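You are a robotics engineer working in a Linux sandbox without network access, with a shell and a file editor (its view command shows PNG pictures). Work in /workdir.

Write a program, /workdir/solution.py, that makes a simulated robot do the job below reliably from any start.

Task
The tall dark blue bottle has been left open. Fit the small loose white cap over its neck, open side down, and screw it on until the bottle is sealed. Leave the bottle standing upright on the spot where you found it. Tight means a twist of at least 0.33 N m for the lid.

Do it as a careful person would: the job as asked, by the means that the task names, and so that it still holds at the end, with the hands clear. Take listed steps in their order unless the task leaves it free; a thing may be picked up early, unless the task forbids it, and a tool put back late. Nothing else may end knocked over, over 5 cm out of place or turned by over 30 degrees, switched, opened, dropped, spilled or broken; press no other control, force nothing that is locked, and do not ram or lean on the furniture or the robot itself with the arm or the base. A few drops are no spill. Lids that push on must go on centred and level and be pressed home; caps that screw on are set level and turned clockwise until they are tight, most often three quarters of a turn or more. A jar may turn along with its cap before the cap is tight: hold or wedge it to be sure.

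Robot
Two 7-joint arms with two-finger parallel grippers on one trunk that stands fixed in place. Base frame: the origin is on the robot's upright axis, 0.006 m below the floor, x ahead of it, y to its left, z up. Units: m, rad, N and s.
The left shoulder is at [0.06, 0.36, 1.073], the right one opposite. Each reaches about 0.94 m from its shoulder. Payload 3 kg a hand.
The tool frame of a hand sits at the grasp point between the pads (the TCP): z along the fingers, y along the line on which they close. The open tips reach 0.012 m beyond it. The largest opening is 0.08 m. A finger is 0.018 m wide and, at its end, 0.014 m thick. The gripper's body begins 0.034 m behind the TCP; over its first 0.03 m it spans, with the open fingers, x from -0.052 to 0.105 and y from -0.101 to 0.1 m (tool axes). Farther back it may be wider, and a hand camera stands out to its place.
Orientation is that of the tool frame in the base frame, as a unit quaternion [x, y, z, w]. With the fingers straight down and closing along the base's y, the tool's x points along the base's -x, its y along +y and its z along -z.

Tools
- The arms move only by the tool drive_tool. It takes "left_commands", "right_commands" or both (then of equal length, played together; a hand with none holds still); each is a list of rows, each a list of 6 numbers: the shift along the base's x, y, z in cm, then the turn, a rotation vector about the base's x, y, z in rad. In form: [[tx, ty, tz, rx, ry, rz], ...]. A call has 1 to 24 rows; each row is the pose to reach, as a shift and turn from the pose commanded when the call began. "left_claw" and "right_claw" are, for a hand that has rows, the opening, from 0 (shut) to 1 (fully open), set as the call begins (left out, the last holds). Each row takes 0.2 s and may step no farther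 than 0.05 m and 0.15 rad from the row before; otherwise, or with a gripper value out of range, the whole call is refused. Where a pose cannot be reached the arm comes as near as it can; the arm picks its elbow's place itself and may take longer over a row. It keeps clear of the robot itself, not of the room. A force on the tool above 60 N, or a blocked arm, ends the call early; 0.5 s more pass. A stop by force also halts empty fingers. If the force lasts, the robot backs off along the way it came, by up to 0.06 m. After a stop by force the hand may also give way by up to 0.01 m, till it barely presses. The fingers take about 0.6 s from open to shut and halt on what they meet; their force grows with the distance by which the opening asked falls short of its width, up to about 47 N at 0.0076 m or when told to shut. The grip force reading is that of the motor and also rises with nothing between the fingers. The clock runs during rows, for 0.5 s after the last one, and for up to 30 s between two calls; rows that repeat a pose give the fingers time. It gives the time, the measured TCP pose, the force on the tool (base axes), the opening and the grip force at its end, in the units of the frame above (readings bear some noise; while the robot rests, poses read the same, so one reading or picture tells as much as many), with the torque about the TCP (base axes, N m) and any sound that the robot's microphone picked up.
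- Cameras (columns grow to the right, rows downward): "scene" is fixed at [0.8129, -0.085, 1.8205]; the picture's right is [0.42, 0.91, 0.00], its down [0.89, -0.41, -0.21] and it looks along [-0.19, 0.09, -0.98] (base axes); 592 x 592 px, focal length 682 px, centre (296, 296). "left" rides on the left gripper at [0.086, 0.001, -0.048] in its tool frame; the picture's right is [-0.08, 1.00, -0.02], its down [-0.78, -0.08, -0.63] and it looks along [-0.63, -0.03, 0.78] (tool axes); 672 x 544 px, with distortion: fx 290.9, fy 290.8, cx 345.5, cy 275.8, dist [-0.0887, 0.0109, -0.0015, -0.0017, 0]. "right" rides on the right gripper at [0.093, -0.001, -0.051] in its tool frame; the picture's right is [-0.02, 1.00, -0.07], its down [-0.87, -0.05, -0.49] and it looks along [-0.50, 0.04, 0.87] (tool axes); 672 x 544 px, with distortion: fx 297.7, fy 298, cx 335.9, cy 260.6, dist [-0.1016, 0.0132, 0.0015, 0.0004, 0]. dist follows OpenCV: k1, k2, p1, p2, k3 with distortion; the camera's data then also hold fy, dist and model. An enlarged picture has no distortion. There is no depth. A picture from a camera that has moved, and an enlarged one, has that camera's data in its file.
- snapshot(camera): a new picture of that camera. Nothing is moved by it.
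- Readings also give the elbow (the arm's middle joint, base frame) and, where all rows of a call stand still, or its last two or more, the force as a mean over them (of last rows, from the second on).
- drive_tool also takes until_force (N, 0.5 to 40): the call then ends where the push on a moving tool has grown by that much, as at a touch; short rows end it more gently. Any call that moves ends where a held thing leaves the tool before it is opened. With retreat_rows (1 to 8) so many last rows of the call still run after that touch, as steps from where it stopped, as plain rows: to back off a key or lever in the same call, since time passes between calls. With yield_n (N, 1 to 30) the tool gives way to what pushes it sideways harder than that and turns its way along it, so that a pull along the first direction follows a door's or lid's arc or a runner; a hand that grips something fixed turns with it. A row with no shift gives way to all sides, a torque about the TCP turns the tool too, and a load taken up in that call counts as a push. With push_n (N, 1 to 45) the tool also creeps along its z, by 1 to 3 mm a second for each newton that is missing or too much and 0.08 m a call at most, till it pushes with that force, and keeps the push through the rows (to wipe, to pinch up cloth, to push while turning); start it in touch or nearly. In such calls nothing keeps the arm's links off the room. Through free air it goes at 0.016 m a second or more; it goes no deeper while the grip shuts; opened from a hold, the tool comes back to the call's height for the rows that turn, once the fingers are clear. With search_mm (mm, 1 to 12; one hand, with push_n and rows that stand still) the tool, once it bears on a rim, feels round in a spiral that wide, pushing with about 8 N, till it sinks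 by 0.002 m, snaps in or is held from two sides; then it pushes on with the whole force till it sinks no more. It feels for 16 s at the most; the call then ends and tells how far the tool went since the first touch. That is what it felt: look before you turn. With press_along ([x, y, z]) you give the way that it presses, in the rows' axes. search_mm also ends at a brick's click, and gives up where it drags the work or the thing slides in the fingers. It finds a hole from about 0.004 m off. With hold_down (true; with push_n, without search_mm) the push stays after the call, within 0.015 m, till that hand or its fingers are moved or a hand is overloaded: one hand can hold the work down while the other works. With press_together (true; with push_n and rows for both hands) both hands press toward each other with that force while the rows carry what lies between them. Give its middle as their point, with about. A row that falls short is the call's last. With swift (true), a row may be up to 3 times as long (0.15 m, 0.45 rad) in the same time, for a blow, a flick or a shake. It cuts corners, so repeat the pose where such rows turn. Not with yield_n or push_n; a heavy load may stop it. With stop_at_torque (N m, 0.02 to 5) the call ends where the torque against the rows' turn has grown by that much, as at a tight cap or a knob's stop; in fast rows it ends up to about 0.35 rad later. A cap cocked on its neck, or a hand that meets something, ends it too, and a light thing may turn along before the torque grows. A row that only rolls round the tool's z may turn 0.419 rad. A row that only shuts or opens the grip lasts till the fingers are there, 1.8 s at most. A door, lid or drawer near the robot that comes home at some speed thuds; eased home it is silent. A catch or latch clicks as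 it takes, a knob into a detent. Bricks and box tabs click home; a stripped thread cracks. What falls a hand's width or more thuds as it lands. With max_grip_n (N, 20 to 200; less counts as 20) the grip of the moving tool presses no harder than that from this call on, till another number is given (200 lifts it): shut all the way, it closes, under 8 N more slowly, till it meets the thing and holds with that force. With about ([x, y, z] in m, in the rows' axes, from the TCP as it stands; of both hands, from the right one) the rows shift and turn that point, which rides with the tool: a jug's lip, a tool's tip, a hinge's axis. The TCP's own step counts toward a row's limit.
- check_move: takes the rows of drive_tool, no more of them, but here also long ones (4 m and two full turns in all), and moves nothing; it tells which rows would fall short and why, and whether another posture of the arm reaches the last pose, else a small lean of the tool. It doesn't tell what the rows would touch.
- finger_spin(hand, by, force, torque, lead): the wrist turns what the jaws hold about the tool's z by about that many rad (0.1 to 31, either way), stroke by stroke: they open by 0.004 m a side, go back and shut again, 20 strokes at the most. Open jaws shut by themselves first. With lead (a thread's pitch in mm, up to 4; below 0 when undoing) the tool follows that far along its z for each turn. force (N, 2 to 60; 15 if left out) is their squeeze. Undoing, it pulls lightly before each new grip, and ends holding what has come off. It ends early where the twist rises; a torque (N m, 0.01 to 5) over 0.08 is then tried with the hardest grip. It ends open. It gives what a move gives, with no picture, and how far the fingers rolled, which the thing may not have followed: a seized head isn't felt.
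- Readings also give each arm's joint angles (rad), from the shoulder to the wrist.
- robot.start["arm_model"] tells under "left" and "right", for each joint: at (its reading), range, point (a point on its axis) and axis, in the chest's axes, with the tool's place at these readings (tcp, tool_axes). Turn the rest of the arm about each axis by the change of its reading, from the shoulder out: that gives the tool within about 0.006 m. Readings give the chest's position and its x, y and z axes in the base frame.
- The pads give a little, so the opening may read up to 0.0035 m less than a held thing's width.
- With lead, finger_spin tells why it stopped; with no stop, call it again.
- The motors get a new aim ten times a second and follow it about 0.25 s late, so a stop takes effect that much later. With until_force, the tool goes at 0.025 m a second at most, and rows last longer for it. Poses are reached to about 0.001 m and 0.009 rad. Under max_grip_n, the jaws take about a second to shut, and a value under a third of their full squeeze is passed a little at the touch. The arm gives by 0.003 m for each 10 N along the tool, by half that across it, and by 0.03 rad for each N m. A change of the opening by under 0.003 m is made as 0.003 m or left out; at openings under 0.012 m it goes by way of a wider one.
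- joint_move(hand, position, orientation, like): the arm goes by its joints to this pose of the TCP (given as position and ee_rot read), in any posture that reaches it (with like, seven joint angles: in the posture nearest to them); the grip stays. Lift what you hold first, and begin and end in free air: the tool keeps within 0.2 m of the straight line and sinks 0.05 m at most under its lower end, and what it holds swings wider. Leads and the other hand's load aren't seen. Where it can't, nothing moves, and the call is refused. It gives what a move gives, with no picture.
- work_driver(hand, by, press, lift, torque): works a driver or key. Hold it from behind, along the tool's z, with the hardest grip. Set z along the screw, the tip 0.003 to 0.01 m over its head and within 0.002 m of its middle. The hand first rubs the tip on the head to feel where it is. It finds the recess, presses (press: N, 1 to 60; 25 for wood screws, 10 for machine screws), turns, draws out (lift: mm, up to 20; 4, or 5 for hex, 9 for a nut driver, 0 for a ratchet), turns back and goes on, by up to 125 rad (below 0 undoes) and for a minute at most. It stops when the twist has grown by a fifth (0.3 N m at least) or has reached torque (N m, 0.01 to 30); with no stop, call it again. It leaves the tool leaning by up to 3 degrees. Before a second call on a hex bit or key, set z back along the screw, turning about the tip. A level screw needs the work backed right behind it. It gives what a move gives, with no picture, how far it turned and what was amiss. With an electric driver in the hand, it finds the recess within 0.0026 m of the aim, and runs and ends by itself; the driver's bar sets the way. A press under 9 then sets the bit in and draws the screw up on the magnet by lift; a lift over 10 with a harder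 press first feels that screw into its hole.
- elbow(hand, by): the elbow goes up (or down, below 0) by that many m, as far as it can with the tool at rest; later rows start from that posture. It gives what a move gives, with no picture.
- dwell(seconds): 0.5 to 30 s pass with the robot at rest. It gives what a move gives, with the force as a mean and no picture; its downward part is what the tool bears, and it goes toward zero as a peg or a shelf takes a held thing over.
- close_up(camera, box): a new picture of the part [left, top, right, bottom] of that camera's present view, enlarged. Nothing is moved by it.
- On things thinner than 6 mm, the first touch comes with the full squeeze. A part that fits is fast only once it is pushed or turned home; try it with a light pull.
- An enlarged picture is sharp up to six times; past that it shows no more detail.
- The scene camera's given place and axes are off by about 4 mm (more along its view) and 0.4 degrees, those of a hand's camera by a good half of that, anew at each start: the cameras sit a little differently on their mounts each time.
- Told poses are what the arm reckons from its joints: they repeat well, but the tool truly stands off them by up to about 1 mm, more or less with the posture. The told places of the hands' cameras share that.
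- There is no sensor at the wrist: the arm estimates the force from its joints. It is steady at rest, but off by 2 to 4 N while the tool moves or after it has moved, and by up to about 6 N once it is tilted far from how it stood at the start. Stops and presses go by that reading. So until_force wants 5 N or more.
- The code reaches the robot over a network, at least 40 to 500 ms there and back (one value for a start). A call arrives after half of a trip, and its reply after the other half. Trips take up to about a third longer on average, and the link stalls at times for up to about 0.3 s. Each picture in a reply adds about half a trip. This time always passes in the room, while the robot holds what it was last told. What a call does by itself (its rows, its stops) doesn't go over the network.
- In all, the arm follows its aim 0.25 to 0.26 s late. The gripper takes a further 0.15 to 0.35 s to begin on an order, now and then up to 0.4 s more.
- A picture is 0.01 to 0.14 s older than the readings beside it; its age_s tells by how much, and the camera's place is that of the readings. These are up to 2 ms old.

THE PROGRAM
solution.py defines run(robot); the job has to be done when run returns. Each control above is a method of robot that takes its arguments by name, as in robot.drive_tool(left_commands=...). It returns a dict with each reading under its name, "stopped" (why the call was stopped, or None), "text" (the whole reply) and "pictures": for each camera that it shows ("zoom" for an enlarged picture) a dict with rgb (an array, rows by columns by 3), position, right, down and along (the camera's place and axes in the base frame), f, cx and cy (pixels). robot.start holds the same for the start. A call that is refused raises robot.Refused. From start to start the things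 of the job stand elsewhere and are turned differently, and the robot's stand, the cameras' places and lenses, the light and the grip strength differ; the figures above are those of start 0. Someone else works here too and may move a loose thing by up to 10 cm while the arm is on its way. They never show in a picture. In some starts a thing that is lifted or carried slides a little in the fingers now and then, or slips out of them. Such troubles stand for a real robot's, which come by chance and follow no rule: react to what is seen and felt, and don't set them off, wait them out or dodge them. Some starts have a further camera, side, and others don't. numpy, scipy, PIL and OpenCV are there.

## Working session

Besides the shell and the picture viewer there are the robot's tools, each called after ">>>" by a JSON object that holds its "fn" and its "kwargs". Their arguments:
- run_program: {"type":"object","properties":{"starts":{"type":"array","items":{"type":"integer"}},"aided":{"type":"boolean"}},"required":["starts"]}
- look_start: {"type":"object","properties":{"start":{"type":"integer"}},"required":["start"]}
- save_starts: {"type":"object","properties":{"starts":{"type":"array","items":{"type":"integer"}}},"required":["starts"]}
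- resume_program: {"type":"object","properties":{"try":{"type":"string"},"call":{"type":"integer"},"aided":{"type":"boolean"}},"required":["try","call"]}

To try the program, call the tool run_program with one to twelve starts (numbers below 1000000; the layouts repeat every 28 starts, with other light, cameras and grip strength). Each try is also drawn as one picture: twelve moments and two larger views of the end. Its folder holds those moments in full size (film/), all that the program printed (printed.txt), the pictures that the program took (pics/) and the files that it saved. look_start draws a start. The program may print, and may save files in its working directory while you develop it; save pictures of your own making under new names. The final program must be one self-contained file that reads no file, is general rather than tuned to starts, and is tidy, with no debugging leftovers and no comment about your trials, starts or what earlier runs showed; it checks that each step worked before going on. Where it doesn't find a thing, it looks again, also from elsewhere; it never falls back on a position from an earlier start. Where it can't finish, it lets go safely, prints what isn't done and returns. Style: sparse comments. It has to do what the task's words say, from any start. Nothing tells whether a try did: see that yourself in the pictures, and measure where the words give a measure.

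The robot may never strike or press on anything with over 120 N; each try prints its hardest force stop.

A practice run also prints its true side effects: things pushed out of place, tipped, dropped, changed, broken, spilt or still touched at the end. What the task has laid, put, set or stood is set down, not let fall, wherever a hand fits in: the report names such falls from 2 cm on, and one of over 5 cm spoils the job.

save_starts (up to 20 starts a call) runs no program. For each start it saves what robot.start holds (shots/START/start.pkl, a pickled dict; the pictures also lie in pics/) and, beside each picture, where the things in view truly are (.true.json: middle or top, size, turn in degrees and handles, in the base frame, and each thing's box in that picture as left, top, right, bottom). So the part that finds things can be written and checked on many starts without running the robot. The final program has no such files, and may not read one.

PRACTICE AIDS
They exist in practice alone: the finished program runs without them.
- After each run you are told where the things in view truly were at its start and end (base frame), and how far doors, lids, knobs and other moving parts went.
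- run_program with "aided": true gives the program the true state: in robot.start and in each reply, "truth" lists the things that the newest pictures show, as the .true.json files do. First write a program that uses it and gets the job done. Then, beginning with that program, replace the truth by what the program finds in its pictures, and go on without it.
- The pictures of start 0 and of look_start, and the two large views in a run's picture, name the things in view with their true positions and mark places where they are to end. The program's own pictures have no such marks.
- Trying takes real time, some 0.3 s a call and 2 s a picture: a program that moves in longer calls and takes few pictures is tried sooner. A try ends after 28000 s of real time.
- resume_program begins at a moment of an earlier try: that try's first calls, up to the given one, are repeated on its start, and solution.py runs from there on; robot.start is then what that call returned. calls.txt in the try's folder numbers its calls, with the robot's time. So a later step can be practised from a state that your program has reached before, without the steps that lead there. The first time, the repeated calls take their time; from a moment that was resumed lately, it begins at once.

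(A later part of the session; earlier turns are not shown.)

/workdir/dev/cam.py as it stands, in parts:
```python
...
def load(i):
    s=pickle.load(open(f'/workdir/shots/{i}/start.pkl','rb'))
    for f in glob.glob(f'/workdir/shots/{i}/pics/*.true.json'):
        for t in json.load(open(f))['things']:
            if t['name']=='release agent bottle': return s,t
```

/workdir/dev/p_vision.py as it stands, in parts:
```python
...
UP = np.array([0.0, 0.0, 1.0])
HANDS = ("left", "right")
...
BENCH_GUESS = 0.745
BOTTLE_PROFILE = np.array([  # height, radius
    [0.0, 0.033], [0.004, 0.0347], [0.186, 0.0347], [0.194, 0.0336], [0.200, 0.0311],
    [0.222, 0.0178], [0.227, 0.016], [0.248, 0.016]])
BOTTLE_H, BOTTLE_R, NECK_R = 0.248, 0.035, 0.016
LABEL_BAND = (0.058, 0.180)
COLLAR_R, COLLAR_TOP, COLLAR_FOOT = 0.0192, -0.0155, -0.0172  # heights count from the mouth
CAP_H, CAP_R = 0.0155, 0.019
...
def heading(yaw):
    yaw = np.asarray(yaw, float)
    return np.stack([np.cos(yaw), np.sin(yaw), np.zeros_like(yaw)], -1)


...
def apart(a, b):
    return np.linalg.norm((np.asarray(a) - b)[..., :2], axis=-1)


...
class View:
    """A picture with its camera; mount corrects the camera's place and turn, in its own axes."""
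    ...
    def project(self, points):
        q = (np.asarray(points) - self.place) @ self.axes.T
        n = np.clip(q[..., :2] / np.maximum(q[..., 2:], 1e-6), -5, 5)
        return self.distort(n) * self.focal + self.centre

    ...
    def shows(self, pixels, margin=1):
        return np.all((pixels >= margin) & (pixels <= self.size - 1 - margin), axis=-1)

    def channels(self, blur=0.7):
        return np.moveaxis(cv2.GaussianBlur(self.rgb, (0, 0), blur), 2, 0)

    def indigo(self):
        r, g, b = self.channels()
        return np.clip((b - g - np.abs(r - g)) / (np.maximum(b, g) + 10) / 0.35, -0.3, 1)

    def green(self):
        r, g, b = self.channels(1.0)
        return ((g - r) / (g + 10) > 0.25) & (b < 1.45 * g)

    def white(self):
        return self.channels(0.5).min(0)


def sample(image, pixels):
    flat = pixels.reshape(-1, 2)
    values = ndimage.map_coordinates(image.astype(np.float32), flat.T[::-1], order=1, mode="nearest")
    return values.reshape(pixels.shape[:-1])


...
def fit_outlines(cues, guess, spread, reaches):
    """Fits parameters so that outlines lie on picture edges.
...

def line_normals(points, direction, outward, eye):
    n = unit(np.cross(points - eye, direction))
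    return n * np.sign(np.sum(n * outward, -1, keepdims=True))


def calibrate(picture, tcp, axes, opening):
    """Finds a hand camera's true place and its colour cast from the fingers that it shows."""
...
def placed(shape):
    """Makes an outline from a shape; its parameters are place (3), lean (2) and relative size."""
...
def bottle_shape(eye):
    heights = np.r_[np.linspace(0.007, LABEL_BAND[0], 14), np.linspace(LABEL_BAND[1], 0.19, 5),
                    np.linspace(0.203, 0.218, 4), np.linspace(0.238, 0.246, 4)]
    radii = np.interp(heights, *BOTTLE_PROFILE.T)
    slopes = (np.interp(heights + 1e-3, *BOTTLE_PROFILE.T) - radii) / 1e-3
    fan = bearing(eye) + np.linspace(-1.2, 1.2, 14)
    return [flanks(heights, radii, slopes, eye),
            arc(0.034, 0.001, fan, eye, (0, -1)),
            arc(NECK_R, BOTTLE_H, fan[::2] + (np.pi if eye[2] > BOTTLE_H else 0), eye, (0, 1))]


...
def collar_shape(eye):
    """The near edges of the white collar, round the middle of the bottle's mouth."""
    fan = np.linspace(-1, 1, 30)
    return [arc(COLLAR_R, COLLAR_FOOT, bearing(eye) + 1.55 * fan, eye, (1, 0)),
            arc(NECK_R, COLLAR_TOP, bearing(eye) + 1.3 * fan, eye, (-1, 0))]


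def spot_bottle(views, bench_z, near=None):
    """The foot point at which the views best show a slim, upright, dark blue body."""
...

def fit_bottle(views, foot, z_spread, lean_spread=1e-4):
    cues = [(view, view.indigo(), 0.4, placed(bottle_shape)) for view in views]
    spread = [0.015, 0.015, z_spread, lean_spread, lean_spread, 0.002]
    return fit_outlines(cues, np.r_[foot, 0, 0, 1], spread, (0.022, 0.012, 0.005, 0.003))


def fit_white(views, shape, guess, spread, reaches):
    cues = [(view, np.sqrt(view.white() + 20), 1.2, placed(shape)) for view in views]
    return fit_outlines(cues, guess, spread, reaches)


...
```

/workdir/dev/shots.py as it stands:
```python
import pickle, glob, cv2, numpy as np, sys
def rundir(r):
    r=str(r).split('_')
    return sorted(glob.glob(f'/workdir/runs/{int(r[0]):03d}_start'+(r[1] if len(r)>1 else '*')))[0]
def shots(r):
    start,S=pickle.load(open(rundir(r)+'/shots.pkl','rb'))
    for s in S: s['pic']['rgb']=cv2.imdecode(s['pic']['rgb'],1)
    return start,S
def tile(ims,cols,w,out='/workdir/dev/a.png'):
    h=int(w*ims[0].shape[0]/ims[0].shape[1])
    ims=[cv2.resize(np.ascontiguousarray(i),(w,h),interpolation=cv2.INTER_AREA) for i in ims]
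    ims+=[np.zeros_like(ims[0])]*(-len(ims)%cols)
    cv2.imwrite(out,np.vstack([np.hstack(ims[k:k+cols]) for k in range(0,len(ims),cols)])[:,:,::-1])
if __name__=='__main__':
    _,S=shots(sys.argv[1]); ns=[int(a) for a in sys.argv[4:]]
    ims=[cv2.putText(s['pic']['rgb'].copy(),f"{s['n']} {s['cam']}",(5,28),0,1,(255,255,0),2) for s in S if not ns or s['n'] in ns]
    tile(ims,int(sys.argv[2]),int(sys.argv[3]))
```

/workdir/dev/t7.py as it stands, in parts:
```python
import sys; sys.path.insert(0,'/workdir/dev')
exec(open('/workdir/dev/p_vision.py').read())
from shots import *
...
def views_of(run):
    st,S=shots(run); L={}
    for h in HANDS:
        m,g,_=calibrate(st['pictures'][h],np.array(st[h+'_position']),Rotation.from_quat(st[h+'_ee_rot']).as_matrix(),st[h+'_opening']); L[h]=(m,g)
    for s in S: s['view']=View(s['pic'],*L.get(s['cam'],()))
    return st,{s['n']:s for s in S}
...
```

View /workdir/dev/a.png

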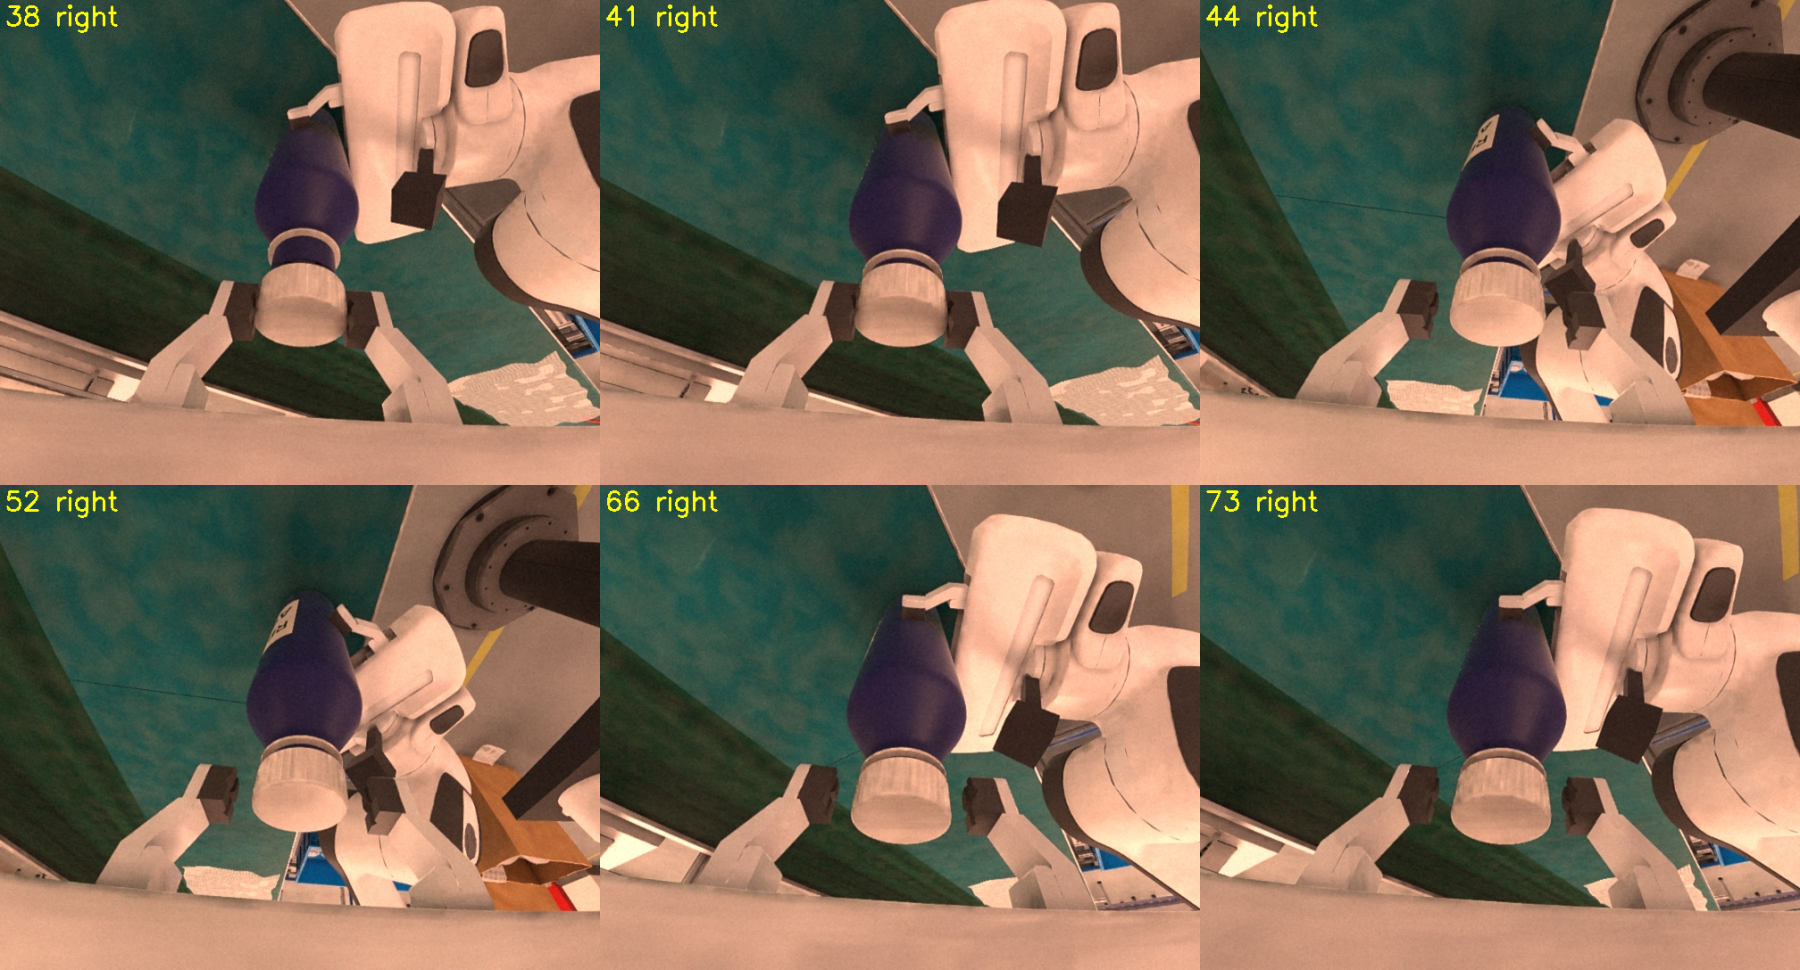

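```bash
cd /workdir && python3 - <<'E'
import re
p='dev/p_vision.py'; s=open(p).read()
s=s.replace('''    def white(self):''','''    def ungreen(self):
        r, g, b = self.channels()
        return np.clip((r + b - 2 * g) / (r + g + b + 15) / 0.4, -1, 0.3)

    def white(self):''')
s=s.replace('''def line_normals(''','''def slide_outlines(cues, guess, radius, depth):
    """Slides outlines over the bench to where their inside stands out most from their outside."""
    grid = np.linspace(-radius, radius, 33)
    shifts = np.stack(np.meshgrid(grid, grid, [0]), -1).reshape(-1, 1, 3)
    score = 0
    for view, image, _, outline in cues:
        points, normals = outline(guess, view.place)
        inside, outside = (view.project(points + shifts + side * depth * normals) for side in (-1, 1))
        score += np.mean((sample(image, inside) - sample(image, outside)) * view.shows(outside), 1)
    return np.r_[guess[:3] + shifts[np.argmax(score), 0], guess[3:]]


def line_normals(''')
s=s.replace('''    heights = np.r_[np.linspace(0.007, LABEL_BAND[0], 14), np.linspace(LABEL_BAND[1], 0.19, 5),
                    np.linspace(0.203, 0.218, 4), np.linspace(0.238, 0.246, 4)]
''','''    heights = np.r_[np.linspace(0.007, 0.055, 10), np.linspace(0.07, 0.17, 6), np.linspace(0.18, 0.193, 6),
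                    np.linspace(0.203, 0.218, 3), 0.24, 0.245]
''')
s=s.replace("LABEL_BAND = (0.058, 0.180)\n","")
a=s.index('def fit_bottle'); b=s.index('def fit_white')
s=s[:a]+'''def fit_bottle(views, foot, size, z_spread, size_spread):
    """The upright bottle's foot and size, and the share of its outline that each view confirms."""
    outline = placed(bottle_shape)
    cues = [(view, image, 0.3, outline) for view in views for image in (view.indigo(), view.ungreen())]
    guess = slide_outlines(cues, np.r_[foot, 0, 0, size], 0.048, 0.006)
    bottle, shares = fit_outlines(cues, guess, [0.01, 0.01, z_spread, 1e-4, 1e-4, size_spread], (0.008, 0.004, 0.003))
    return bottle[:3], bottle[5], shares.reshape(-1, 2).max(1)


'''+s[b:]
open(p,'w').write(s)
E
cat > dev/t8.py <<'E'
from t7 import *
from cam import load
import time
rng=np.random.default_rng(0)
for i in list(range(39))+[41]:
    st,t=load(i); V={}
    for n,p in st['pictures'].items():
        L=calibrate(p,np.array(st[n+'_position']),Rotation.from_quat(st[n+'_ee_rot']).as_matrix(),st[n+'_opening'])[:2] if n in HANDS else ()
        V[n]=View(p,*L)
    true=np.array(t['centre'])-[0,0,t['size'][2]/2]
    f,sc=spot_bottle(V.values(),BENCH_GUESS)
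    t0=time.time()
    foot,size,sh=fit_bottle(V.values(),f,1,0.01,0.02)
    o=f"{i} {t['size']} sc {sc:.1f} d0 {apart(f,true)*1000:.0f} err {np.round((foot-true)*1000,1)} {size:.3f} {sh.round(2)} {time.time()-t0:.1f}s |"
    for h in HANDS:
        foot,size,sh=fit_bottle([V[h]],true+np.r_[rng.normal(size=2)*0.012,0],1,0.001,0.002)
        o+=f" {apart(foot,true)*1000:.1f} {sh[0]:.2f}"
        foot,size,sh=fit_bottle([V[h]],true+0.1*heading(rng.uniform(0,7)),1,0.001,0.002)
        o+=f" (off {sh[0]:.2f})"
    print(o)
for run in ('10_0','10_7','10_13'):
    st,S=views_of(run)
    for n,s in S.items():
        if 'sight_bottle' in s['who']:
            t=[t for t in s['truth'] if t['name']=='release agent bottle'][0]; true=np.array(t['centre'])-[0,0,t['size'][2]/2]
            foot,size,sh=fit_bottle([s['view']],true+np.r_[rng.normal(size=2)*0.008,0],1,0.001,0.002)
            print(run,n,np.round((foot-true)*1000,1),sh,[fit_bottle([s['view']],true+0.08*heading(a),1,0.001,0.002)[2][0].round(2) for a in range(6)])
E
cd dev && python3 t8.py
```

```text
0 [0.07, 0.07, 0.248] sc 3.0 d0 21 err [0.6 2.2 3.5] 0.982 [0.15 0.65 0.81] 0.8s | 2.3 0.85 (off 0.05) 6.9 0.71 (off 0.25)
1 [0.07, 0.07, 0.248] sc 2.5 d0 25 err [ 0.4  0.7 -0.6] 0.990 [0.4  0.93 0.49] 0.8s | 2.0 0.60 (off 0.08) 1.6 0.84 (off 0.41)
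2 [0.07, 0.07, 0.248] sc 3.7 d0 13 err [ 1.6 -0.3  3.3] 0.985 [0.52 0.36 0.49 0.61] 1.1s | 4.0 0.71 (off 0.19) 4.8 0.69 (off 0.40)
3 [0.07, 0.07, 0.248] sc 2.1 d0 28 err [-0.5 -1.7 -1.4] 0.997 [0.4  0.76 0.75] 0.9s | 0.9 0.72 (off 0.16) 2.6 0.72 (off 0.17)
4 [0.07, 0.07, 0.248] sc 2.6 d0 13 err [ 0.  -1.7  0.8] 0.986 [0.04 0.75 0.73] 0.7s | 3.2 0.72 (off 0.04) 1.6 0.77 (off 0.20)
5 [0.07, 0.07, 0.248] sc 2.2 d0 27 err [-0.6 -0.5  3.8] 0.983 [0.4  0.8  0.32] 0.7s | 10.0 0.43 (off 0.07) 1.8 0.81 (off 0.17)
6 [0.07, 0.07, 0.248] sc 2.4 d0 30 err [  7.    4.6 -10.8] 1.010 [0.68 0.61 0.08] 0.8s | 1.2 0.53 (off 0.20) 1.4 0.56 (off 0.16)
7 [0.07, 0.07, 0.248] sc 3.0 d0 11 err [1.3 0.4 3.8] 0.973 [0.48 0.69 0.63] 0.7s | 7.1 0.73 (off 0.20) 2.2 0.80 (off 0.20)
8 [0.07, 0.07, 0.248] sc 3.0 d0 16 err [ 1.6 -2.7  4.6] 0.981 [0.51 0.39 0.63] 0.9s | 7.7 0.81 (off 0.29) 4.3 0.69 (off 0.43)
9 [0.07, 0.07, 0.248] sc 3.8 d0 17 err [-0.2  0.3  3.2] 0.980 [0.36 0.69 0.71 0.49] 1.0s | 5.1 0.72 (off 0.25) 2.5 0.67 (off 0.23)
10 [0.07, 0.07, 0.248] sc 3.4 d0 9 err [-1.7  0.4  2.4] 0.983 [0.87 0.77 0.71 0.45] 0.8s | 5.2 0.77 (off 0.11) 1.8 0.75 (off 0.07)
11 [0.07, 0.07, 0.248] sc 2.0 d0 27 err [ 2.9 -0.7 -3.4] 1.013 [0.59 0.23 0.6 ] 0.8s | 1.2 0.71 (off 0.75) 3.6 0.64 (off 0.20)
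12 [0.07, 0.07, 0.248] sc 3.0 d0 17 err [-2.3  2.1  2.7] 0.990 [0.52 0.75 0.56 0.05] 1.0s | 6.3 0.75 (off 0.13) 4.6 0.84 (off 0.39)
13 [0.07, 0.07, 0.248] sc 2.4 d0 28 err [-2.6 -0.6  4.4] 0.973 [0.4  0.72 0.41] 0.7s | 8.7 0.44 (off 0.21) 2.0 0.85 (off 0.17)
14 [0.07, 0.07, 0.248] sc 2.7 d0 14 err [-0.4  0.1  3.8] 0.986 [0.09 0.79 0.92] 0.8s | 3.4 0.93 (off 0.25) 2.8 0.83 (off 0.01)
15 [0.07, 0.07, 0.248] sc 2.4 d0 22 err [-0.3 -1.   5.6] 0.984 [0.48 0.72 0.79] 0.8s | 3.9 0.77 (off 0.29) 6.7 0.69 (off 0.28)
16 [0.07, 0.07, 0.248] sc 2.6 d0 18 err [0.2 0.2 0.5] 0.998 [0.2  0.61 0.76] 0.7s | 2.3 0.71 (off 0.23) 1.7 0.81 (off 0.24)
17 [0.07, 0.07, 0.248] sc 1.8 d0 18 err [ 2.9  3.  -0.4] 0.995 [0.64 0.37 0.44] 0.9s | 2.1 0.47 (off 0.12) 6.1 0.60 (off 0.47)
18 [0.07, 0.07, 0.248] sc 2.4 d0 23 err [-1.8  0.   4.4] 0.988 [0.53 0.76 0.84] 0.6s | 4.1 0.76 (off 0.01) 2.6 0.84 (off 0.21)
19 [0.07, 0.07, 0.248] sc 2.0 d0 29 err [-2.   2.9  1.7] 1.004 [0.61 0.53 0.67] 0.8s | 3.1 0.89 (off 0.20) 2.9 0.60 (off 0.21)
20 [0.07, 0.07, 0.248] sc 2.3 d0 21 err [5.3 2.4 3.8] 0.983 [0.63 0.59 0.32 0.35] 0.9s | 8.4 0.47 (off 0.09) 9.0 0.65 (off 0.12)
21 [0.07, 0.07, 0.248] sc 2.3 d0 20 err [-0.1  2.3  2.7] 0.997 [0.16 0.65 0.56] 0.8s | 2.3 0.57 (off 0.05) 3.8 0.63 (off 0.48)
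22 [0.07, 0.07, 0.248] sc 2.4 d0 21 err [0.3 0.5 5.8] 0.979 [0.51 0.73 0.24] 0.8s | 7.2 0.24 (off 0.08) 9.7 0.87 (off 0.09)
23 [0.07, 0.07, 0.248] sc 2.7 d0 15 err [-8.4 -2.4  8.9] 0.972 [0.51 0.23 0.73] 0.7s | 0.7 0.87 (off 0.20) 5.8 0.57 (off 0.27)
24 [0.07, 0.07, 0.248] sc 2.6 d0 20 err [3.1 0.  4.3] 0.979 [0.13 0.84 0.55] 0.8s | 6.7 0.61 (off 0.36) 6.9 0.87 (off 0.07)
25 [0.07, 0.07, 0.248] sc 3.0 d0 19 err [-1.3  1.2  3.2] 0.981 [0.09 0.8  0.71] 0.7s | 2.0 0.76 (off 0.01) 4.3 0.81 (off 0.21)
26 [0.07, 0.07, 0.248] sc 2.0 d0 30 err [-3.8  2.9  1.2] 0.987 [0.32 0.28 0.87] 0.8s | 4.4 0.81 (off 0.23) 4.1 0.63 (off 0.17)
27 [0.07, 0.07, 0.248] sc 2.3 d0 23 err [ 0.9 -1.6 -1.6] 0.997 [0.55 0.72 0.67] 0.7s | 0.4 0.65 (off 0.20) 1.3 0.85 (off 0.36)
28 [0.07, 0.07, 0.248] sc 4.0 d0 8 err [-0.2  0.4  4.8] 0.981 [0.39 0.57 0.81 0.81] 1.0s | 3.6 0.85 (off 0.71) 3.9 0.69 (off 0.21)
29 [0.07, 0.07, 0.248] sc 2.6 d0 15 err [ 1.1  0.1 -0. ] 0.996 [0.25 0.81 0.6 ] 0.7s | 0.5 0.60 (off 0.17) 3.8 0.95 (off 0.09)
30 [0.07, 0.07, 0.248] sc 2.8 d0 24 err [-1.6 -1.1  2.6] 0.987 [0.65 0.4  0.72] 0.8s | 3.3 0.75 (off 0.05) 4.2 0.53 (off 0.19)
31 [0.07, 0.07, 0.248] sc 2.3 d0 25 err [-1.1  0.7  1.1] 0.987 [0.33 0.76 0.47] 0.8s | 2.0 0.79 (off 0.00) 0.3 0.73 (off 0.51)
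32 [0.07, 0.07, 0.248] sc 2.7 d0 10 err [-0.4 -0.5  0.1] 0.996 [0.25 0.76 0.68] 0.7s | 2.6 0.84 (off 0.01) 1.7 0.80 (off 0.03)
33 [0.07, 0.07, 0.248] sc 2.1 d0 9 err [-1.6 -1.8  2.5] 0.995 [0.53 0.25 0.84] 0.8s | 3.6 0.80 (off 0.16) 7.6 0.41 (off 0.20)
34 [0.07, 0.07, 0.248] sc 2.5 d0 30 err [-0.2 -1.1  2.9] 0.984 [0.6  0.59 0.76] 0.8s | 3.6 0.73 (off 0.17) 4.0 0.65 (off 0.05)
35 [0.07, 0.07, 0.248] sc 2.4 d0 17 err [-3.2  2.   6.7] 0.969 [0.32 0.57 0.68] 1.0s | 5.5 0.68 (off 0.05) 5.6 0.63 (off 0.19)
36 [0.07, 0.07, 0.248] sc 2.6 d0 2 err [-6.2  0.1  8.1] 0.971 [0.24 0.27 0.65] 0.8s | 5.8 0.72 (off 0.00) 8.2 0.56 (off 0.39)
37 [0.07, 0.07, 0.248] sc 3.2 d0 15 err [ 1.4  1.1 -1.3] 0.993 [0.12 0.69 0.13 0.43] 1.1s | 11.1 0.75 (off 0.20) 0.6 0.69 (off 0.20)
38 [0.07, 0.07, 0.248] sc 3.4 d0 6 err [2.  0.2 0.3] 0.983 [0.44 0.56 0.93 0.24] 0.9s | 1.0 0.97 (off 0.00) 3.6 0.61 (off 0.13)
41 [0.07, 0.07, 0.248] sc 2.2 d0 25 err [1.3 0.3 2.4] 0.985 [0.35 0.79 0.56] 0.8s | 3.8 0.57 (off 0.15) 5.3 0.75 (off 0.37)
10_0 26 [-0.  -0.1 -0.8] [0.7067] [np.float64(0.25), np.float64(0.24), np.float64(0.16), np.float64(0.44), np.float64(0.36), np.float64(0.12)]
10_0 28 [-0.2  0.8  0.1] [0.72] [np.float64(0.27), np.float64(0.23), np.float64(0.2), np.float64(0.16), np.float64(0.75), np.float64(0.13)]
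10_0 30 [1.1 1.5 0. ] [0.6133] [np.float64(0.45), np.float64(0.49), np.float64(0.33), np.float64(0.11), np.float64(0.65), np.float64(0.07)]
10_0 32 [0.4 1.1 0.3] [0.4533] [np.float64(0.41), np.float64(0.41), np.float64(0.43), np.float64(0.08), np.float64(0.37), np.float64(0.08)]
10_7 5 [-3.1 -0.  -1.6] [0.8133] [np.float64(0.45), np.float64(0.05), np.float64(0.19), np.float64(0.77), np.float64(0.71), np.float64(0.2)]
10_7 7 [-2.2 -0.6 -0.5] [0.7467] [np.float64(0.19), np.float64(0.15), np.float64(0.19), np.float64(0.25), np.float64(0.85), np.float64(0.21)]
10_7 9 [-1.1 -1.5 -0.1] [0.6933] [np.float64(0.28), np.float64(0.08), np.float64(0.21), np.float64(0.13), np.float64(0.69), np.float64(0.21)]
10_7 11 [-1.3 -1.1 -0.1] [0.6933] [np.float64(0.25), np.float64(0.08), np.float64(0.17), np.float64(0.16), np.float64(0.67), np.float64(0.25)]
10_13 5 [-0.2 -0.4 -0.4] [0.6533] [np.float64(0.29), np.float64(0.11), np.float64(0.13), np.float64(0.19), np.float64(0.23), np.float64(0.13)]
10_13 25 [-0.9  0.1 -0.3] [0.5867] [np.float64(0.25), np.float64(0.13), np.float64(0.13), np.float64(0.12), np.float64(0.09), np.float64(0.19)]
10_13 45 [-0.3 -0.4 -0.4] [0.6] [np.float64(0.23), np.float64(0.13), np.float64(0.08), np.float64(0.2), np.float64(0.04), np.float64(0.19)]
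10_13 65 [-0.5  0.3 -0.6] [0.5733] [np.float64(0.13), np.float64(0.16), np.float64(0.08), np.float64(0.21), np.float64(0.15), np.float64(0.2)]
10_13 85 [ 0.3 -0.4 -0.6] [0.6] [np.float64(0.28), np.float64(0.03), np.float64(0.08), np.float64(0.07), np.float64(0.08), np.float64(0.17)]
10_13 105 [-0.7  0.5 -0.1] [0.6] [np.float64(0.28), np.float64(0.16), np.float64(0.07), np.float64(0.17), np.float64(0.19), np.float64(0.04)]
```

```bash
cd /workdir/dev && cat > t9.py <<'E'
from t7 import *
def draw(v,pts,k=2,box=None,gam=0.5):
    im=cv2.resize(np.clip(255*(v.rgb/255)**gam,0,255).astype(np.uint8),None,fx=k,fy=k,interpolation=cv2.INTER_CUBIC)
    for p in (v.project(pts)+0.5)*k-0.5: cv2.circle(im,tuple((p*16).round().astype(int)),24,(255,0,0),-1,cv2.LINE_AA,4)
    return im if box is None else im[box[1]*k:box[3]*k,box[0]*k:box[2]*k]
if __name__=='__main__':
  ims=[]
  for run,n in (('10_0',30),('10_0',32),('10_7',9)):
    st,S=views_of(run); s=S[n]; v=s['view']
    t=[t for t in s['truth'] if t['name']=='release agent bottle'][0]; true=np.array(t['centre'])-[0,0,t['size'][2]/2]
    foot,size,sh=fit_bottle([v],true,1,0.001,0.002)
    ims.append(draw(v,placed(bottle_shape)(np.r_[foot,0,0,size],v.place)[0],2,(190,0,490,544)))
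  tile(ims,3,600)
E
python3 t9.py
```

```text
(no output)
```

View /workdir/dev/a.png

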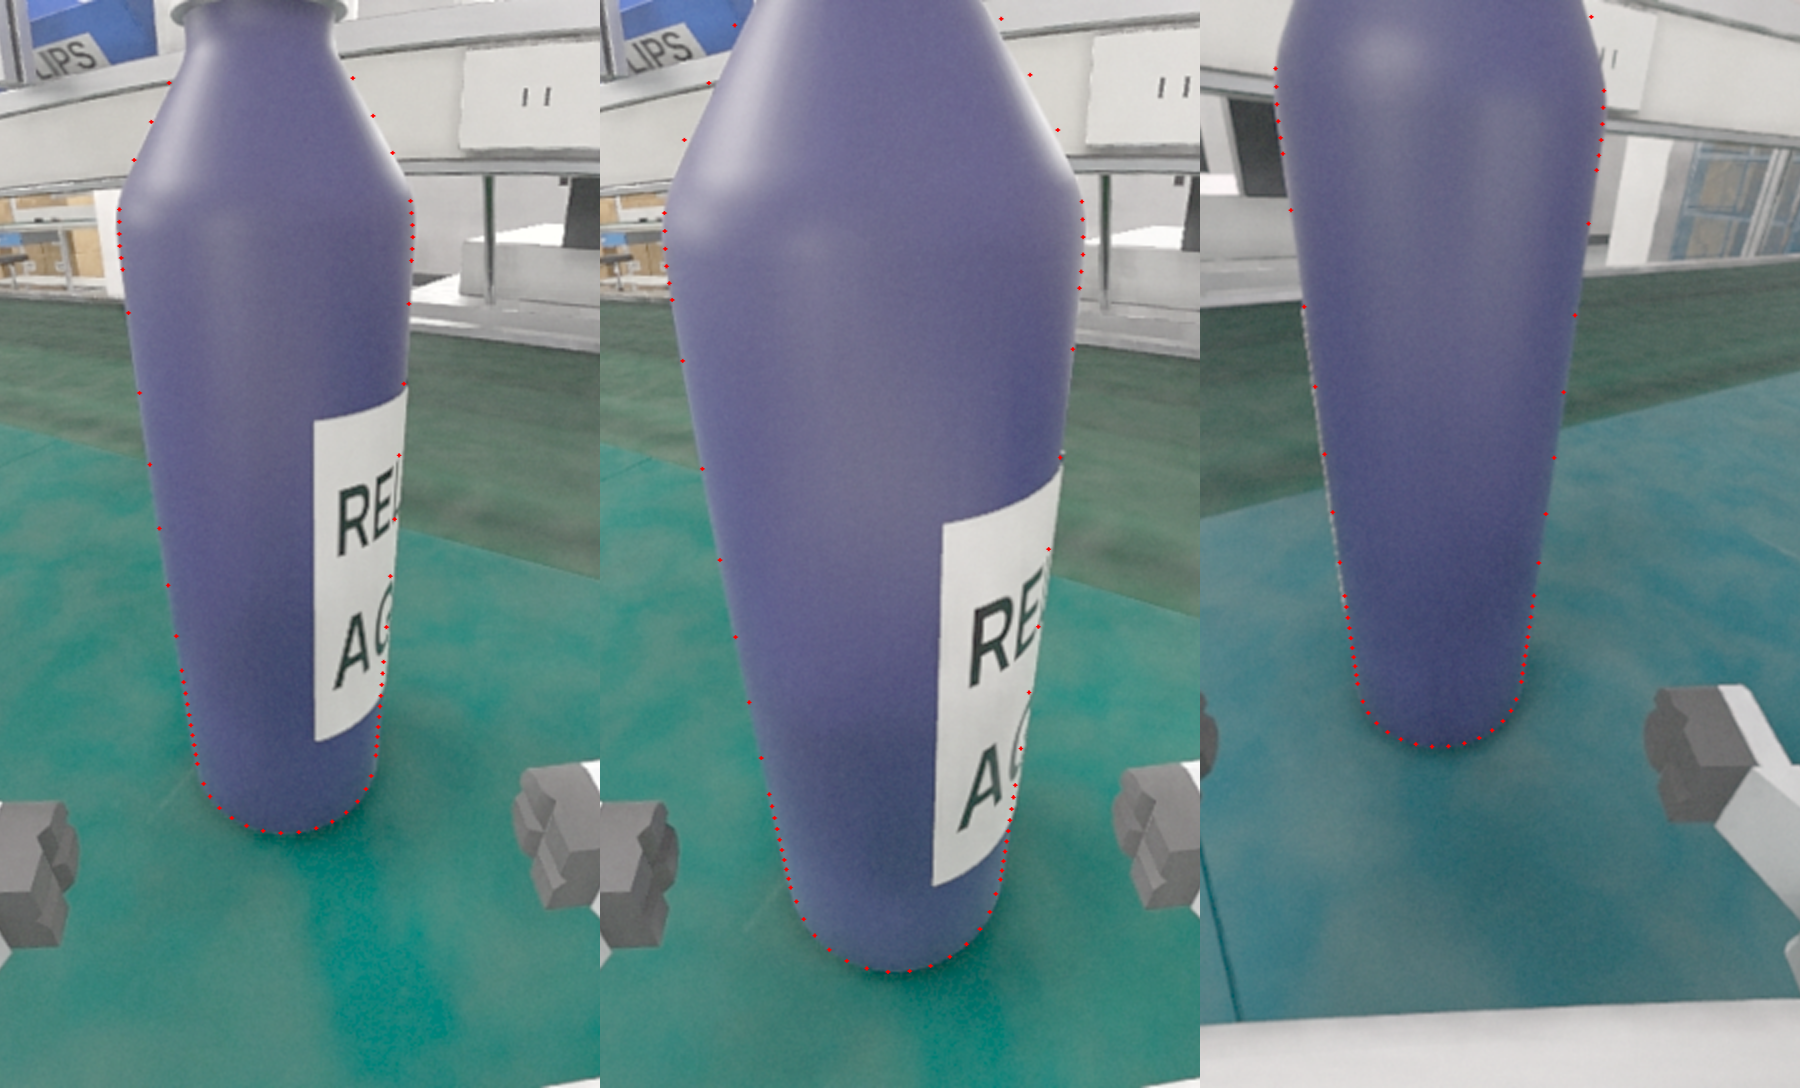

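```bash
cd /workdir && python3 - <<'E'
p='dev/p_vision.py'; s=open(p).read()
s=s.replace('''    [0.0, 0.033], [0.004, 0.0347], [0.186, 0.0347], [0.194, 0.0336], [0.200, 0.0311],
    [0.222, 0.0178], [0.227, 0.016], [0.248, 0.016]])''','''    [0.0, 0.0349], [0.187, 0.0349], [0.194, 0.0336], [0.222, 0.0165], [0.227, 0.016], [0.248, 0.016]])''')
s=s.replace('''    def ungreen(self):
        r, g, b = self.channels()
        return np.clip((r + b - 2 * g) / (r + g + b + 15) / 0.4, -1, 0.3)
''','''    def bottle_tint(self):
        """High on dark blue, middling on the label and on grey, low on green."""
        r, g, b = self.channels()
        return self.indigo() + np.clip((r + b - 2 * g) / (r + g + b + 15) / 0.4, -1, 0.3)
''')
a=s.index('def slide_outlines'); b=s.index('def line_normals')
s=s[:a]+'''def contrasts(cue, guess, shifts, depth):
    """How far the image falls across each point of an outline; not a number outside the picture."""
    view, image, _, outline = cue
    points, normals = outline(guess, view.place)
    inside, outside = (view.project(points + shifts + side * depth * normals) for side in (-1, 1))
    return np.where(view.shows(outside), sample(image, inside) - sample(image, outside), np.nan)


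def slide_outlines(cues, guess, radius, depth):
    """Slides outlines over the bench to where they stand out most."""
    grid = np.linspace(-radius, radius, 33)
    shifts = np.stack(np.meshgrid(grid, grid, [0]), -1).reshape(-1, 1, 3)
    score = sum(np.nansum(contrasts(cue, guess, shifts, depth), 1) for cue in cues)
    return np.r_[guess[:3] + shifts[np.argmax(score), 0], guess[3:]]


'''+s[b:]
a=s.index('def fit_bottle'); b=s.index('def fit_white')
s=s[:a]+'''def fit_bottle(views, foot, size, z_spread, size_spread):
    """The upright bottle's foot and size, and the share of its outline that each view confirms."""
    cues = [(view, view.bottle_tint(), 0.5, placed(bottle_shape)) for view in views]
    guess = slide_outlines(cues, np.r_[foot, 0, 0, size], 0.048, 0.006)
    bottle, _ = fit_outlines(cues, guess, [0.01, 0.01, z_spread, 1e-4, 1e-4, size_spread], (0.008, 0.004, 0.003))
    falls = np.array([contrasts(cue, bottle, 0, 0.005) for cue in cues])
    return bottle[:3], bottle[5], np.mean(falls > 0.6, 1) / np.maximum(np.mean(np.isfinite(falls), 1), 0.7)


'''+s[b:]
open(p,'w').write(s)
E
cd dev && sed -i 's/\[fit_bottle(\[s\[.view.\]\],true+0.08\*heading(a),1,0.001,0.002)\[2\]\[0\].round(2) for a in range(6)\]/*[f"{apart(r[0],true)*1000:.0f}:{r[2][0]:.2f}" for a in range(6) for r in [fit_bottle([s["view"]],true+0.08*heading(a),1,0.001,0.002)]]/; s/(off {sh\[0\]:.2f})/(off {apart(foot,true)*1000:.0f}:{sh[0]:.2f})/' t8.py && python3 t8.py
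```

```text
0 [0.07, 0.07, 0.248] sc 3.0 d0 21 err [1.5 1.7 5.2] 0.973 [0.31 0.97 1.  ] 0.4s | 3.8 1.00 (off 52:0.09) 8.7 0.97 (off 40:0.41)
1 [0.07, 0.07, 0.248] sc 2.5 d0 25 err [0.8 1.5 0.1] 0.985 [0.75 1.   0.67] 0.3s | 2.9 0.68 (off 61:0.07) 3.0 1.00 (off 20:0.71)
2 [0.07, 0.07, 0.248] sc 3.7 d0 13 err [ 2.9 -0.5  3.1] 0.985 [0.91 1.   0.99 1.  ] 0.6s | 5.2 1.00 (off 72:0.24) 5.6 1.00 (off 19:0.59)
3 [0.07, 0.07, 0.248] sc 2.1 d0 28 err [ 0.3 -1.7 -0.5] 0.990 [0.67 0.88 1.  ] 0.4s | 2.8 1.00 (off 52:0.17) 1.5 0.88 (off 81:0.19)
4 [0.07, 0.07, 0.248] sc 2.6 d0 13 err [ 0.  -1.9  1.7] 0.982 [0.36 0.91 0.84] 0.3s | 4.2 0.81 (off 34:0.05) 2.0 0.92 (off 65:0.29)
5 [0.07, 0.07, 0.248] sc 2.2 d0 27 err [-0.6 -0.2  3.2] 0.980 [0.59 0.99 0.49] 0.4s | 10.7 0.47 (off 56:0.05) 2.7 1.00 (off 58:0.19)
6 [0.07, 0.07, 0.248] sc 2.4 d0 30 err [-0.  -1.6 -0.1] 0.996 [0.2  0.76 0.69] 0.4s | 1.8 0.69 (off 43:0.29) 1.7 0.76 (off 60:0.16)
7 [0.07, 0.07, 0.248] sc 3.0 d0 11 err [1.  0.4 5.9] 0.962 [0.63 0.93 0.87] 0.3s | 7.7 0.88 (off 59:0.31) 2.3 0.93 (off 69:0.25)
8 [0.07, 0.07, 0.248] sc 3.0 d0 16 err [ 0.3 -1.7  5.6] 0.979 [0.69 0.88 1.  ] 0.4s | 9.1 1.00 (off 46:0.61) 4.2 0.88 (off 33:0.59)
9 [0.07, 0.07, 0.248] sc 3.8 d0 17 err [-0.1  0.1  4.5] 0.975 [0.89 0.92 1.   0.95] 0.5s | 6.4 1.00 (off 66:0.29) 3.4 0.92 (off 37:0.40)
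10 [0.07, 0.07, 0.248] sc 3.4 d0 9 err [-2.   0.2  4. ] 0.977 [0.89 0.96 0.88 0.74] 0.4s | 6.0 0.85 (off 92:0.12) 2.3 0.97 (off 70:0.20)
11 [0.07, 0.07, 0.248] sc 2.0 d0 27 err [ 3.2 -0.6 -1.5] 1.004 [0.72 0.56 0.83] 0.5s | 0.6 0.81 (off 2:0.81) 4.1 0.79 (off 109:0.24)
12 [0.07, 0.07, 0.248] sc 3.0 d0 17 err [-2.1  2.   3.4] 0.984 [0.64 0.97 1.   0.84] 0.5s | 7.1 0.96 (off 51:0.25) 4.9 0.96 (off 25:0.63)
13 [0.07, 0.07, 0.248] sc 2.4 d0 28 err [-4.4 -0.7  6.5] 0.997 [0.8  0.92 0.69] 0.5s | 9.0 0.70 (off 30:0.50) 0.6 0.99 (off 87:0.27)
14 [0.07, 0.07, 0.248] sc 2.7 d0 14 err [ 0.6 -1.1  3. ] 0.987 [0.37 0.99 1.  ] 0.4s | 4.1 1.00 (off 75:0.33) 4.5 0.99 (off 117:0.00)
15 [0.07, 0.07, 0.248] sc 2.4 d0 22 err [ 0.9 -1.3  3.9] 0.981 [0.75 0.89 0.87] 0.3s | 4.5 0.88 (off 43:0.43) 7.2 0.91 (off 113:0.31)
16 [0.07, 0.07, 0.248] sc 2.6 d0 18 err [1.6 0.2 0.2] 0.996 [0.8  1.   0.83] 0.4s | 3.3 0.81 (off 64:0.29) 0.9 1.00 (off 47:0.49)
17 [0.07, 0.07, 0.248] sc 1.8 d0 18 err [ 2.4  3.  -0. ] 0.984 [0.67 0.68 0.71] 0.4s | 4.3 0.65 (off 92:0.13) 5.9 0.68 (off 33:0.52)
18 [0.07, 0.07, 0.248] sc 2.4 d0 23 err [-1.8 -0.   5.6] 0.982 [0.59 0.92 1.  ] 0.4s | 5.4 1.00 (off 119:0.00) 2.9 0.95 (off 70:0.29)
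19 [0.07, 0.07, 0.248] sc 2.0 d0 29 err [-1.7  2.8 -0.1] 1.012 [0.8  0.67 1.  ] 0.4s | 4.6 1.00 (off 51:0.35) 2.5 0.71 (off 82:0.20)
20 [0.07, 0.07, 0.248] sc 2.3 d0 21 err [4.3 2.8 5.3] 0.980 [0.87 0.81 0.57 0.74] 0.5s | 7.7 0.65 (off 43:0.13) 10.3 0.81 (off 109:0.13)
21 [0.07, 0.07, 0.248] sc 2.3 d0 20 err [0.5 2.4 1.7] 0.980 [0.37 0.75 0.72] 0.4s | 2.9 0.71 (off 57:0.05) 4.6 0.72 (off 22:0.55)
22 [0.07, 0.07, 0.248] sc 2.4 d0 21 err [0.6 0.1 8.3] 0.967 [0.8  1.   0.44] 0.4s | 7.4 0.46 (off 49:0.15) 10.5 1.00 (off 129:0.11)
23 [0.07, 0.07, 0.248] sc 2.7 d0 15 err [-9.  -3.  10.6] 0.968 [0.77 0.63 1.  ] 0.4s | 1.2 1.00 (off 61:0.28) 6.6 0.93 (off 38:0.63)
24 [0.07, 0.07, 0.248] sc 2.6 d0 20 err [ 2.6 -0.2  6.3] 0.973 [0.72 1.   0.72] 0.4s | 8.2 0.72 (off 40:0.52) 7.8 1.00 (off 138:0.08)
25 [0.07, 0.07, 0.248] sc 3.0 d0 19 err [-1.3  1.   5. ] 0.975 [0.69 1.   0.92] 0.4s | 3.2 0.91 (off 38:0.03) 4.9 1.00 (off 63:0.28)
26 [0.07, 0.07, 0.248] sc 2.0 d0 30 err [-3.4  2.9  1.1] 0.986 [0.45 0.69 0.96] 0.4s | 3.3 0.96 (off 50:0.32) 5.1 0.75 (off 51:0.21)
27 [0.07, 0.07, 0.248] sc 2.3 d0 23 err [ 1.  -1.6 -0. ] 0.989 [0.77 1.   0.77] 0.3s | 2.5 0.77 (off 59:0.23) 1.7 1.00 (off 62:0.29)
28 [0.07, 0.07, 0.248] sc 4.0 d0 8 err [-0.5 -0.1  5.5] 0.978 [0.87 0.73 1.   1.  ] 0.5s | 4.9 1.00 (off 20:0.59) 4.2 0.73 (off 81:0.23)
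29 [0.07, 0.07, 0.248] sc 2.6 d0 15 err [ 0.9 -0.   1. ] 0.992 [0.44 1.   0.61] 0.4s | 0.5 0.61 (off 68:0.19) 4.7 1.00 (off 113:0.12)
30 [0.07, 0.07, 0.248] sc 2.8 d0 24 err [-1.9 -1.2  4.9] 0.975 [0.75 0.75 1.  ] 0.4s | 3.9 1.00 (off 108:0.04) 3.3 0.73 (off 81:0.27)
31 [0.07, 0.07, 0.248] sc 2.3 d0 25 err [-1.2  0.   1. ] 0.988 [0.72 1.   1.  ] 0.5s | 2.5 1.00 (off 49:0.01) 1.2 1.00 (off 15:0.79)
32 [0.07, 0.07, 0.248] sc 2.7 d0 10 err [-0.2 -0.4  2.4] 0.987 [0.29 0.96 0.85] 0.3s | 1.6 0.85 (off 40:0.03) 2.5 0.96 (off 33:0.04)
33 [0.07, 0.07, 0.248] sc 2.1 d0 9 err [-1.3 -1.9  2.3] 0.995 [0.8  0.52 1.  ] 0.4s | 4.4 1.00 (off 58:0.19) 8.4 0.47 (off 84:0.16)
34 [0.07, 0.07, 0.248] sc 2.5 d0 30 err [-0.7 -1.1  4.4] 0.975 [0.75 0.76 0.91] 0.4s | 4.6 0.99 (off 60:0.16) 4.6 0.75 (off 59:0.12)
35 [0.07, 0.07, 0.248] sc 2.4 d0 17 err [-3.3  2.   7.5] 0.941 [0.45 0.69 0.76] 0.5s | 7.4 0.76 (off 46:0.09) 5.1 0.68 (off 54:0.23)
36 [0.07, 0.07, 0.248] sc 2.6 d0 2 err [-10.6  -1.2  11.8] 0.975 [0.61 0.57 0.96] 0.5s | 5.7 1.00 (off 61:0.05) 7.9 0.76 (off 40:0.40)
37 [0.07, 0.07, 0.248] sc 3.2 d0 15 err [-1.6 -1.1  4.8] 0.980 [0.57 0.97 0.92 0.63] 0.7s | 12.0 0.89 (off 48:0.28) 1.7 0.99 (off 34:0.20)
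38 [0.07, 0.07, 0.248] sc 3.4 d0 6 err [1.5 0.2 1.9] 0.977 [0.8  0.85 1.   0.57] 0.5s | 1.6 1.00 (off 49:0.00) 4.3 0.83 (off 60:0.28)
41 [0.07, 0.07, 0.248] sc 2.2 d0 25 err [1.  1.  4.2] 0.971 [0.77 1.   1.  ] 0.4s | 5.0 1.00 (off 58:0.21) 6.6 1.00 (off 22:0.72)
10_0 26 [ 1.3  0.7 -1.5] [1.] 26:0.45 48:0.32 18:0.24 16:0.57 2:1.00 126:0.13
10_0 28 [ 1.1  1.3 -0.5] [0.9867] 72:0.37 14:0.64 27:0.39 27:0.33 2:0.99 25:0.36
10_0 30 [1.5 1.7 0.4] [0.9844] 85:0.59 85:0.59 34:0.43 32:0.34 2:0.98 119:0.25
10_0 32 [0.7 1.1 1. ] [0.9355] 55:0.62 55:0.62 55:0.62 32:0.32 3:0.95 110:0.25
10_7 5 [-3.2 -0.8 -1.5] [1.] 17:0.71 20:0.09 61:0.28 15:0.84 3:1.00 57:0.27
10_7 7 [-0.4 -1.8 -1.2] [1.] 37:0.33 12:0.33 11:0.63 17:0.44 2:1.00 58:0.33
10_7 9 [-0.7 -1.8 -0.4] [1.] 47:0.42 123:0.23 35:0.31 31:0.33 2:1.00 76:0.41
10_7 11 [-0.7 -1.7 -1.1] [1.] 41:0.43 114:0.23 29:0.31 30:0.29 2:1.00 106:0.40
10_13 5 [ 0.3  0.1 -0.7] [0.9067] 36:0.35 20:0.09 43:0.21 42:0.21 31:0.32 75:0.24
10_13 25 [-0.2  0.6 -0.3] [0.9067] 29:0.43 16:0.11 44:0.21 31:0.33 44:0.16 74:0.24
10_13 45 [ 0.4  0.4 -0.4] [0.92] 38:0.32 9:0.39 44:0.21 30:0.35 35:0.23 75:0.24
10_13 65 [-0.7  1.  -0.2] [0.92] 29:0.43 17:0.12 43:0.21 31:0.32 44:0.20 76:0.24
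10_13 85 [ 0.5 -0.6 -1.2] [0.8933] 29:0.41 18:0.09 43:0.21 31:0.33 41:0.16 75:0.24
10_13 105 [ 0.1  0.6 -0.6] [0.92] 32:0.43 85:0.23 120:0.11 31:0.37 16:0.29 76:0.07
```

```bash
cd /workdir/dev && cat > t10.py <<'E'
from t9 import *
import re
ims=[]
for run in ('10_0','10_7'):
    st,S=views_of(run)
    log=open(rundir(run)+'/log.txt').read()
    mouth=np.array([float(x) for x in re.findall(r'^mouth \[(.*?)\]',log,re.M)[-1].split()])[:3]
    for n,s in S.items():
        if 'screw_cap' in s['who']:
            v=s['view']
            cap,(sh,)=fit_white([v],cap_shape,np.r_[mouth+(CAP_H/2-0.0115)*UP,0,0,1],[0.002,0.002,0.003,0.05,0.05,1e-4],(0.003,0.0015,0.001))
            cap2,(sh2,)=fit_white([v],cap_shape,np.r_[mouth+(CAP_H/2-0.0115)*UP,0,0,1],[0.0004,0.0004,0.003,1e-4,1e-4,1e-4],(0.003,0.0015,0.001))
            m,(sh3,)=fit_white([v],lambda e:collar_shape(e)[:1],np.r_[cap2[:2],mouth[2],0,0,1],[1e-5,1e-5,0.003,1e-4,1e-4,1e-4],(0.002,0.001))
            print(run,n,(cap[:3]-mouth-CAP_H/2*UP)*1000,np.degrees(cap[3:5]),sh,'|',(cap2[:3]-mouth-CAP_H/2*UP)*1000,sh2,'|',(m[2]-mouth[2])*1000,sh3,'depth',(m[2]-cap2[2]+CAP_H/2)*1000)
            c=v.project(cap[:3]).astype(int)
            ims.append(draw(v,np.vstack([placed(cap_shape)(cap,v.place)[0],placed(lambda e:collar_shape(e)[:1])(m,v.place)[0]]),3,(c[0]-75,c[1]-80,c[0]+75,c[1]+70),0.8))
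tile(ims,5,380)
E
python3 t10.py
```

```text
10_0 70 [ 0.8561 -0.5298 -9.6326] [ 0.4084 -0.4437] 0.92 | [ 0.4786 -0.5933 -9.3653] 0.88 | -0.12783756424694648 1.0 depth 9.237460958527475
10_0 78 [  0.5815  -0.4055 -11.1305] [ 0.3452 -0.508 ] 0.9 | [  0.2932  -0.5313 -10.9016] 0.86 | -0.4538438071438611 0.9 depth 10.447751978228746
10_0 86 [  0.7767  -0.5576 -12.1885] [ 0.2992 -0.5126] 0.98 | [  0.4523  -0.687  -11.9588] 0.96 | -0.292637720271105 0.9333333333333333 depth 11.666132853425625
10_0 92 [  1.3591  -0.1721 -12.693 ] [ 0.0451 -0.5204] 0.98 | [  0.8209  -0.0743 -12.3847] 0.96 | -0.2128186907657259 1.0 depth 12.171841608667876
10_0 100 [  1.2436  -0.2196 -12.631 ] [ 0.1593 -0.3997] 0.92 | [  0.8155  -0.1964 -12.3923] 0.94 | -0.23548239697313011 1.0 depth 12.156799434419018
10_7 44 [  0.4493   0.2086 -10.2335] [0.4828 0.0086] 0.94 | [  0.3904  -0.0502 -10.0189] 0.78 | -0.9264828870942932 0.9 depth 9.092419336291867
10_7 52 [  0.6719   0.3443 -11.4507] [ 0.5174 -0.0227] 0.92 | [  0.5556  -0.0171 -11.1678] 0.92 | -0.7350628593827402 0.9 depth 10.432744153145732
10_7 60 [  0.7715   0.361  -12.5098] [ 0.1195 -0.0566] 0.88 | [  0.7499   0.1748 -12.3668] 0.82 | -0.8145731661426403 0.9 depth 11.552243387792114
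10_7 66 [  0.4303   0.6222 -13.0588] [ 0.026  -0.0831] 0.94 | [  0.2971   0.4908 -12.9352] 0.9 | -0.8287606105221723 0.9666666666666667 depth 12.106420274309603
10_7 73 [  0.3675   0.277  -12.8804] [-0.1849 -0.1735] 0.94 | [  0.3425   0.2021 -12.8392] 0.94 | -0.7582743108190959 0.9666666666666667 depth 12.080901050443869
```

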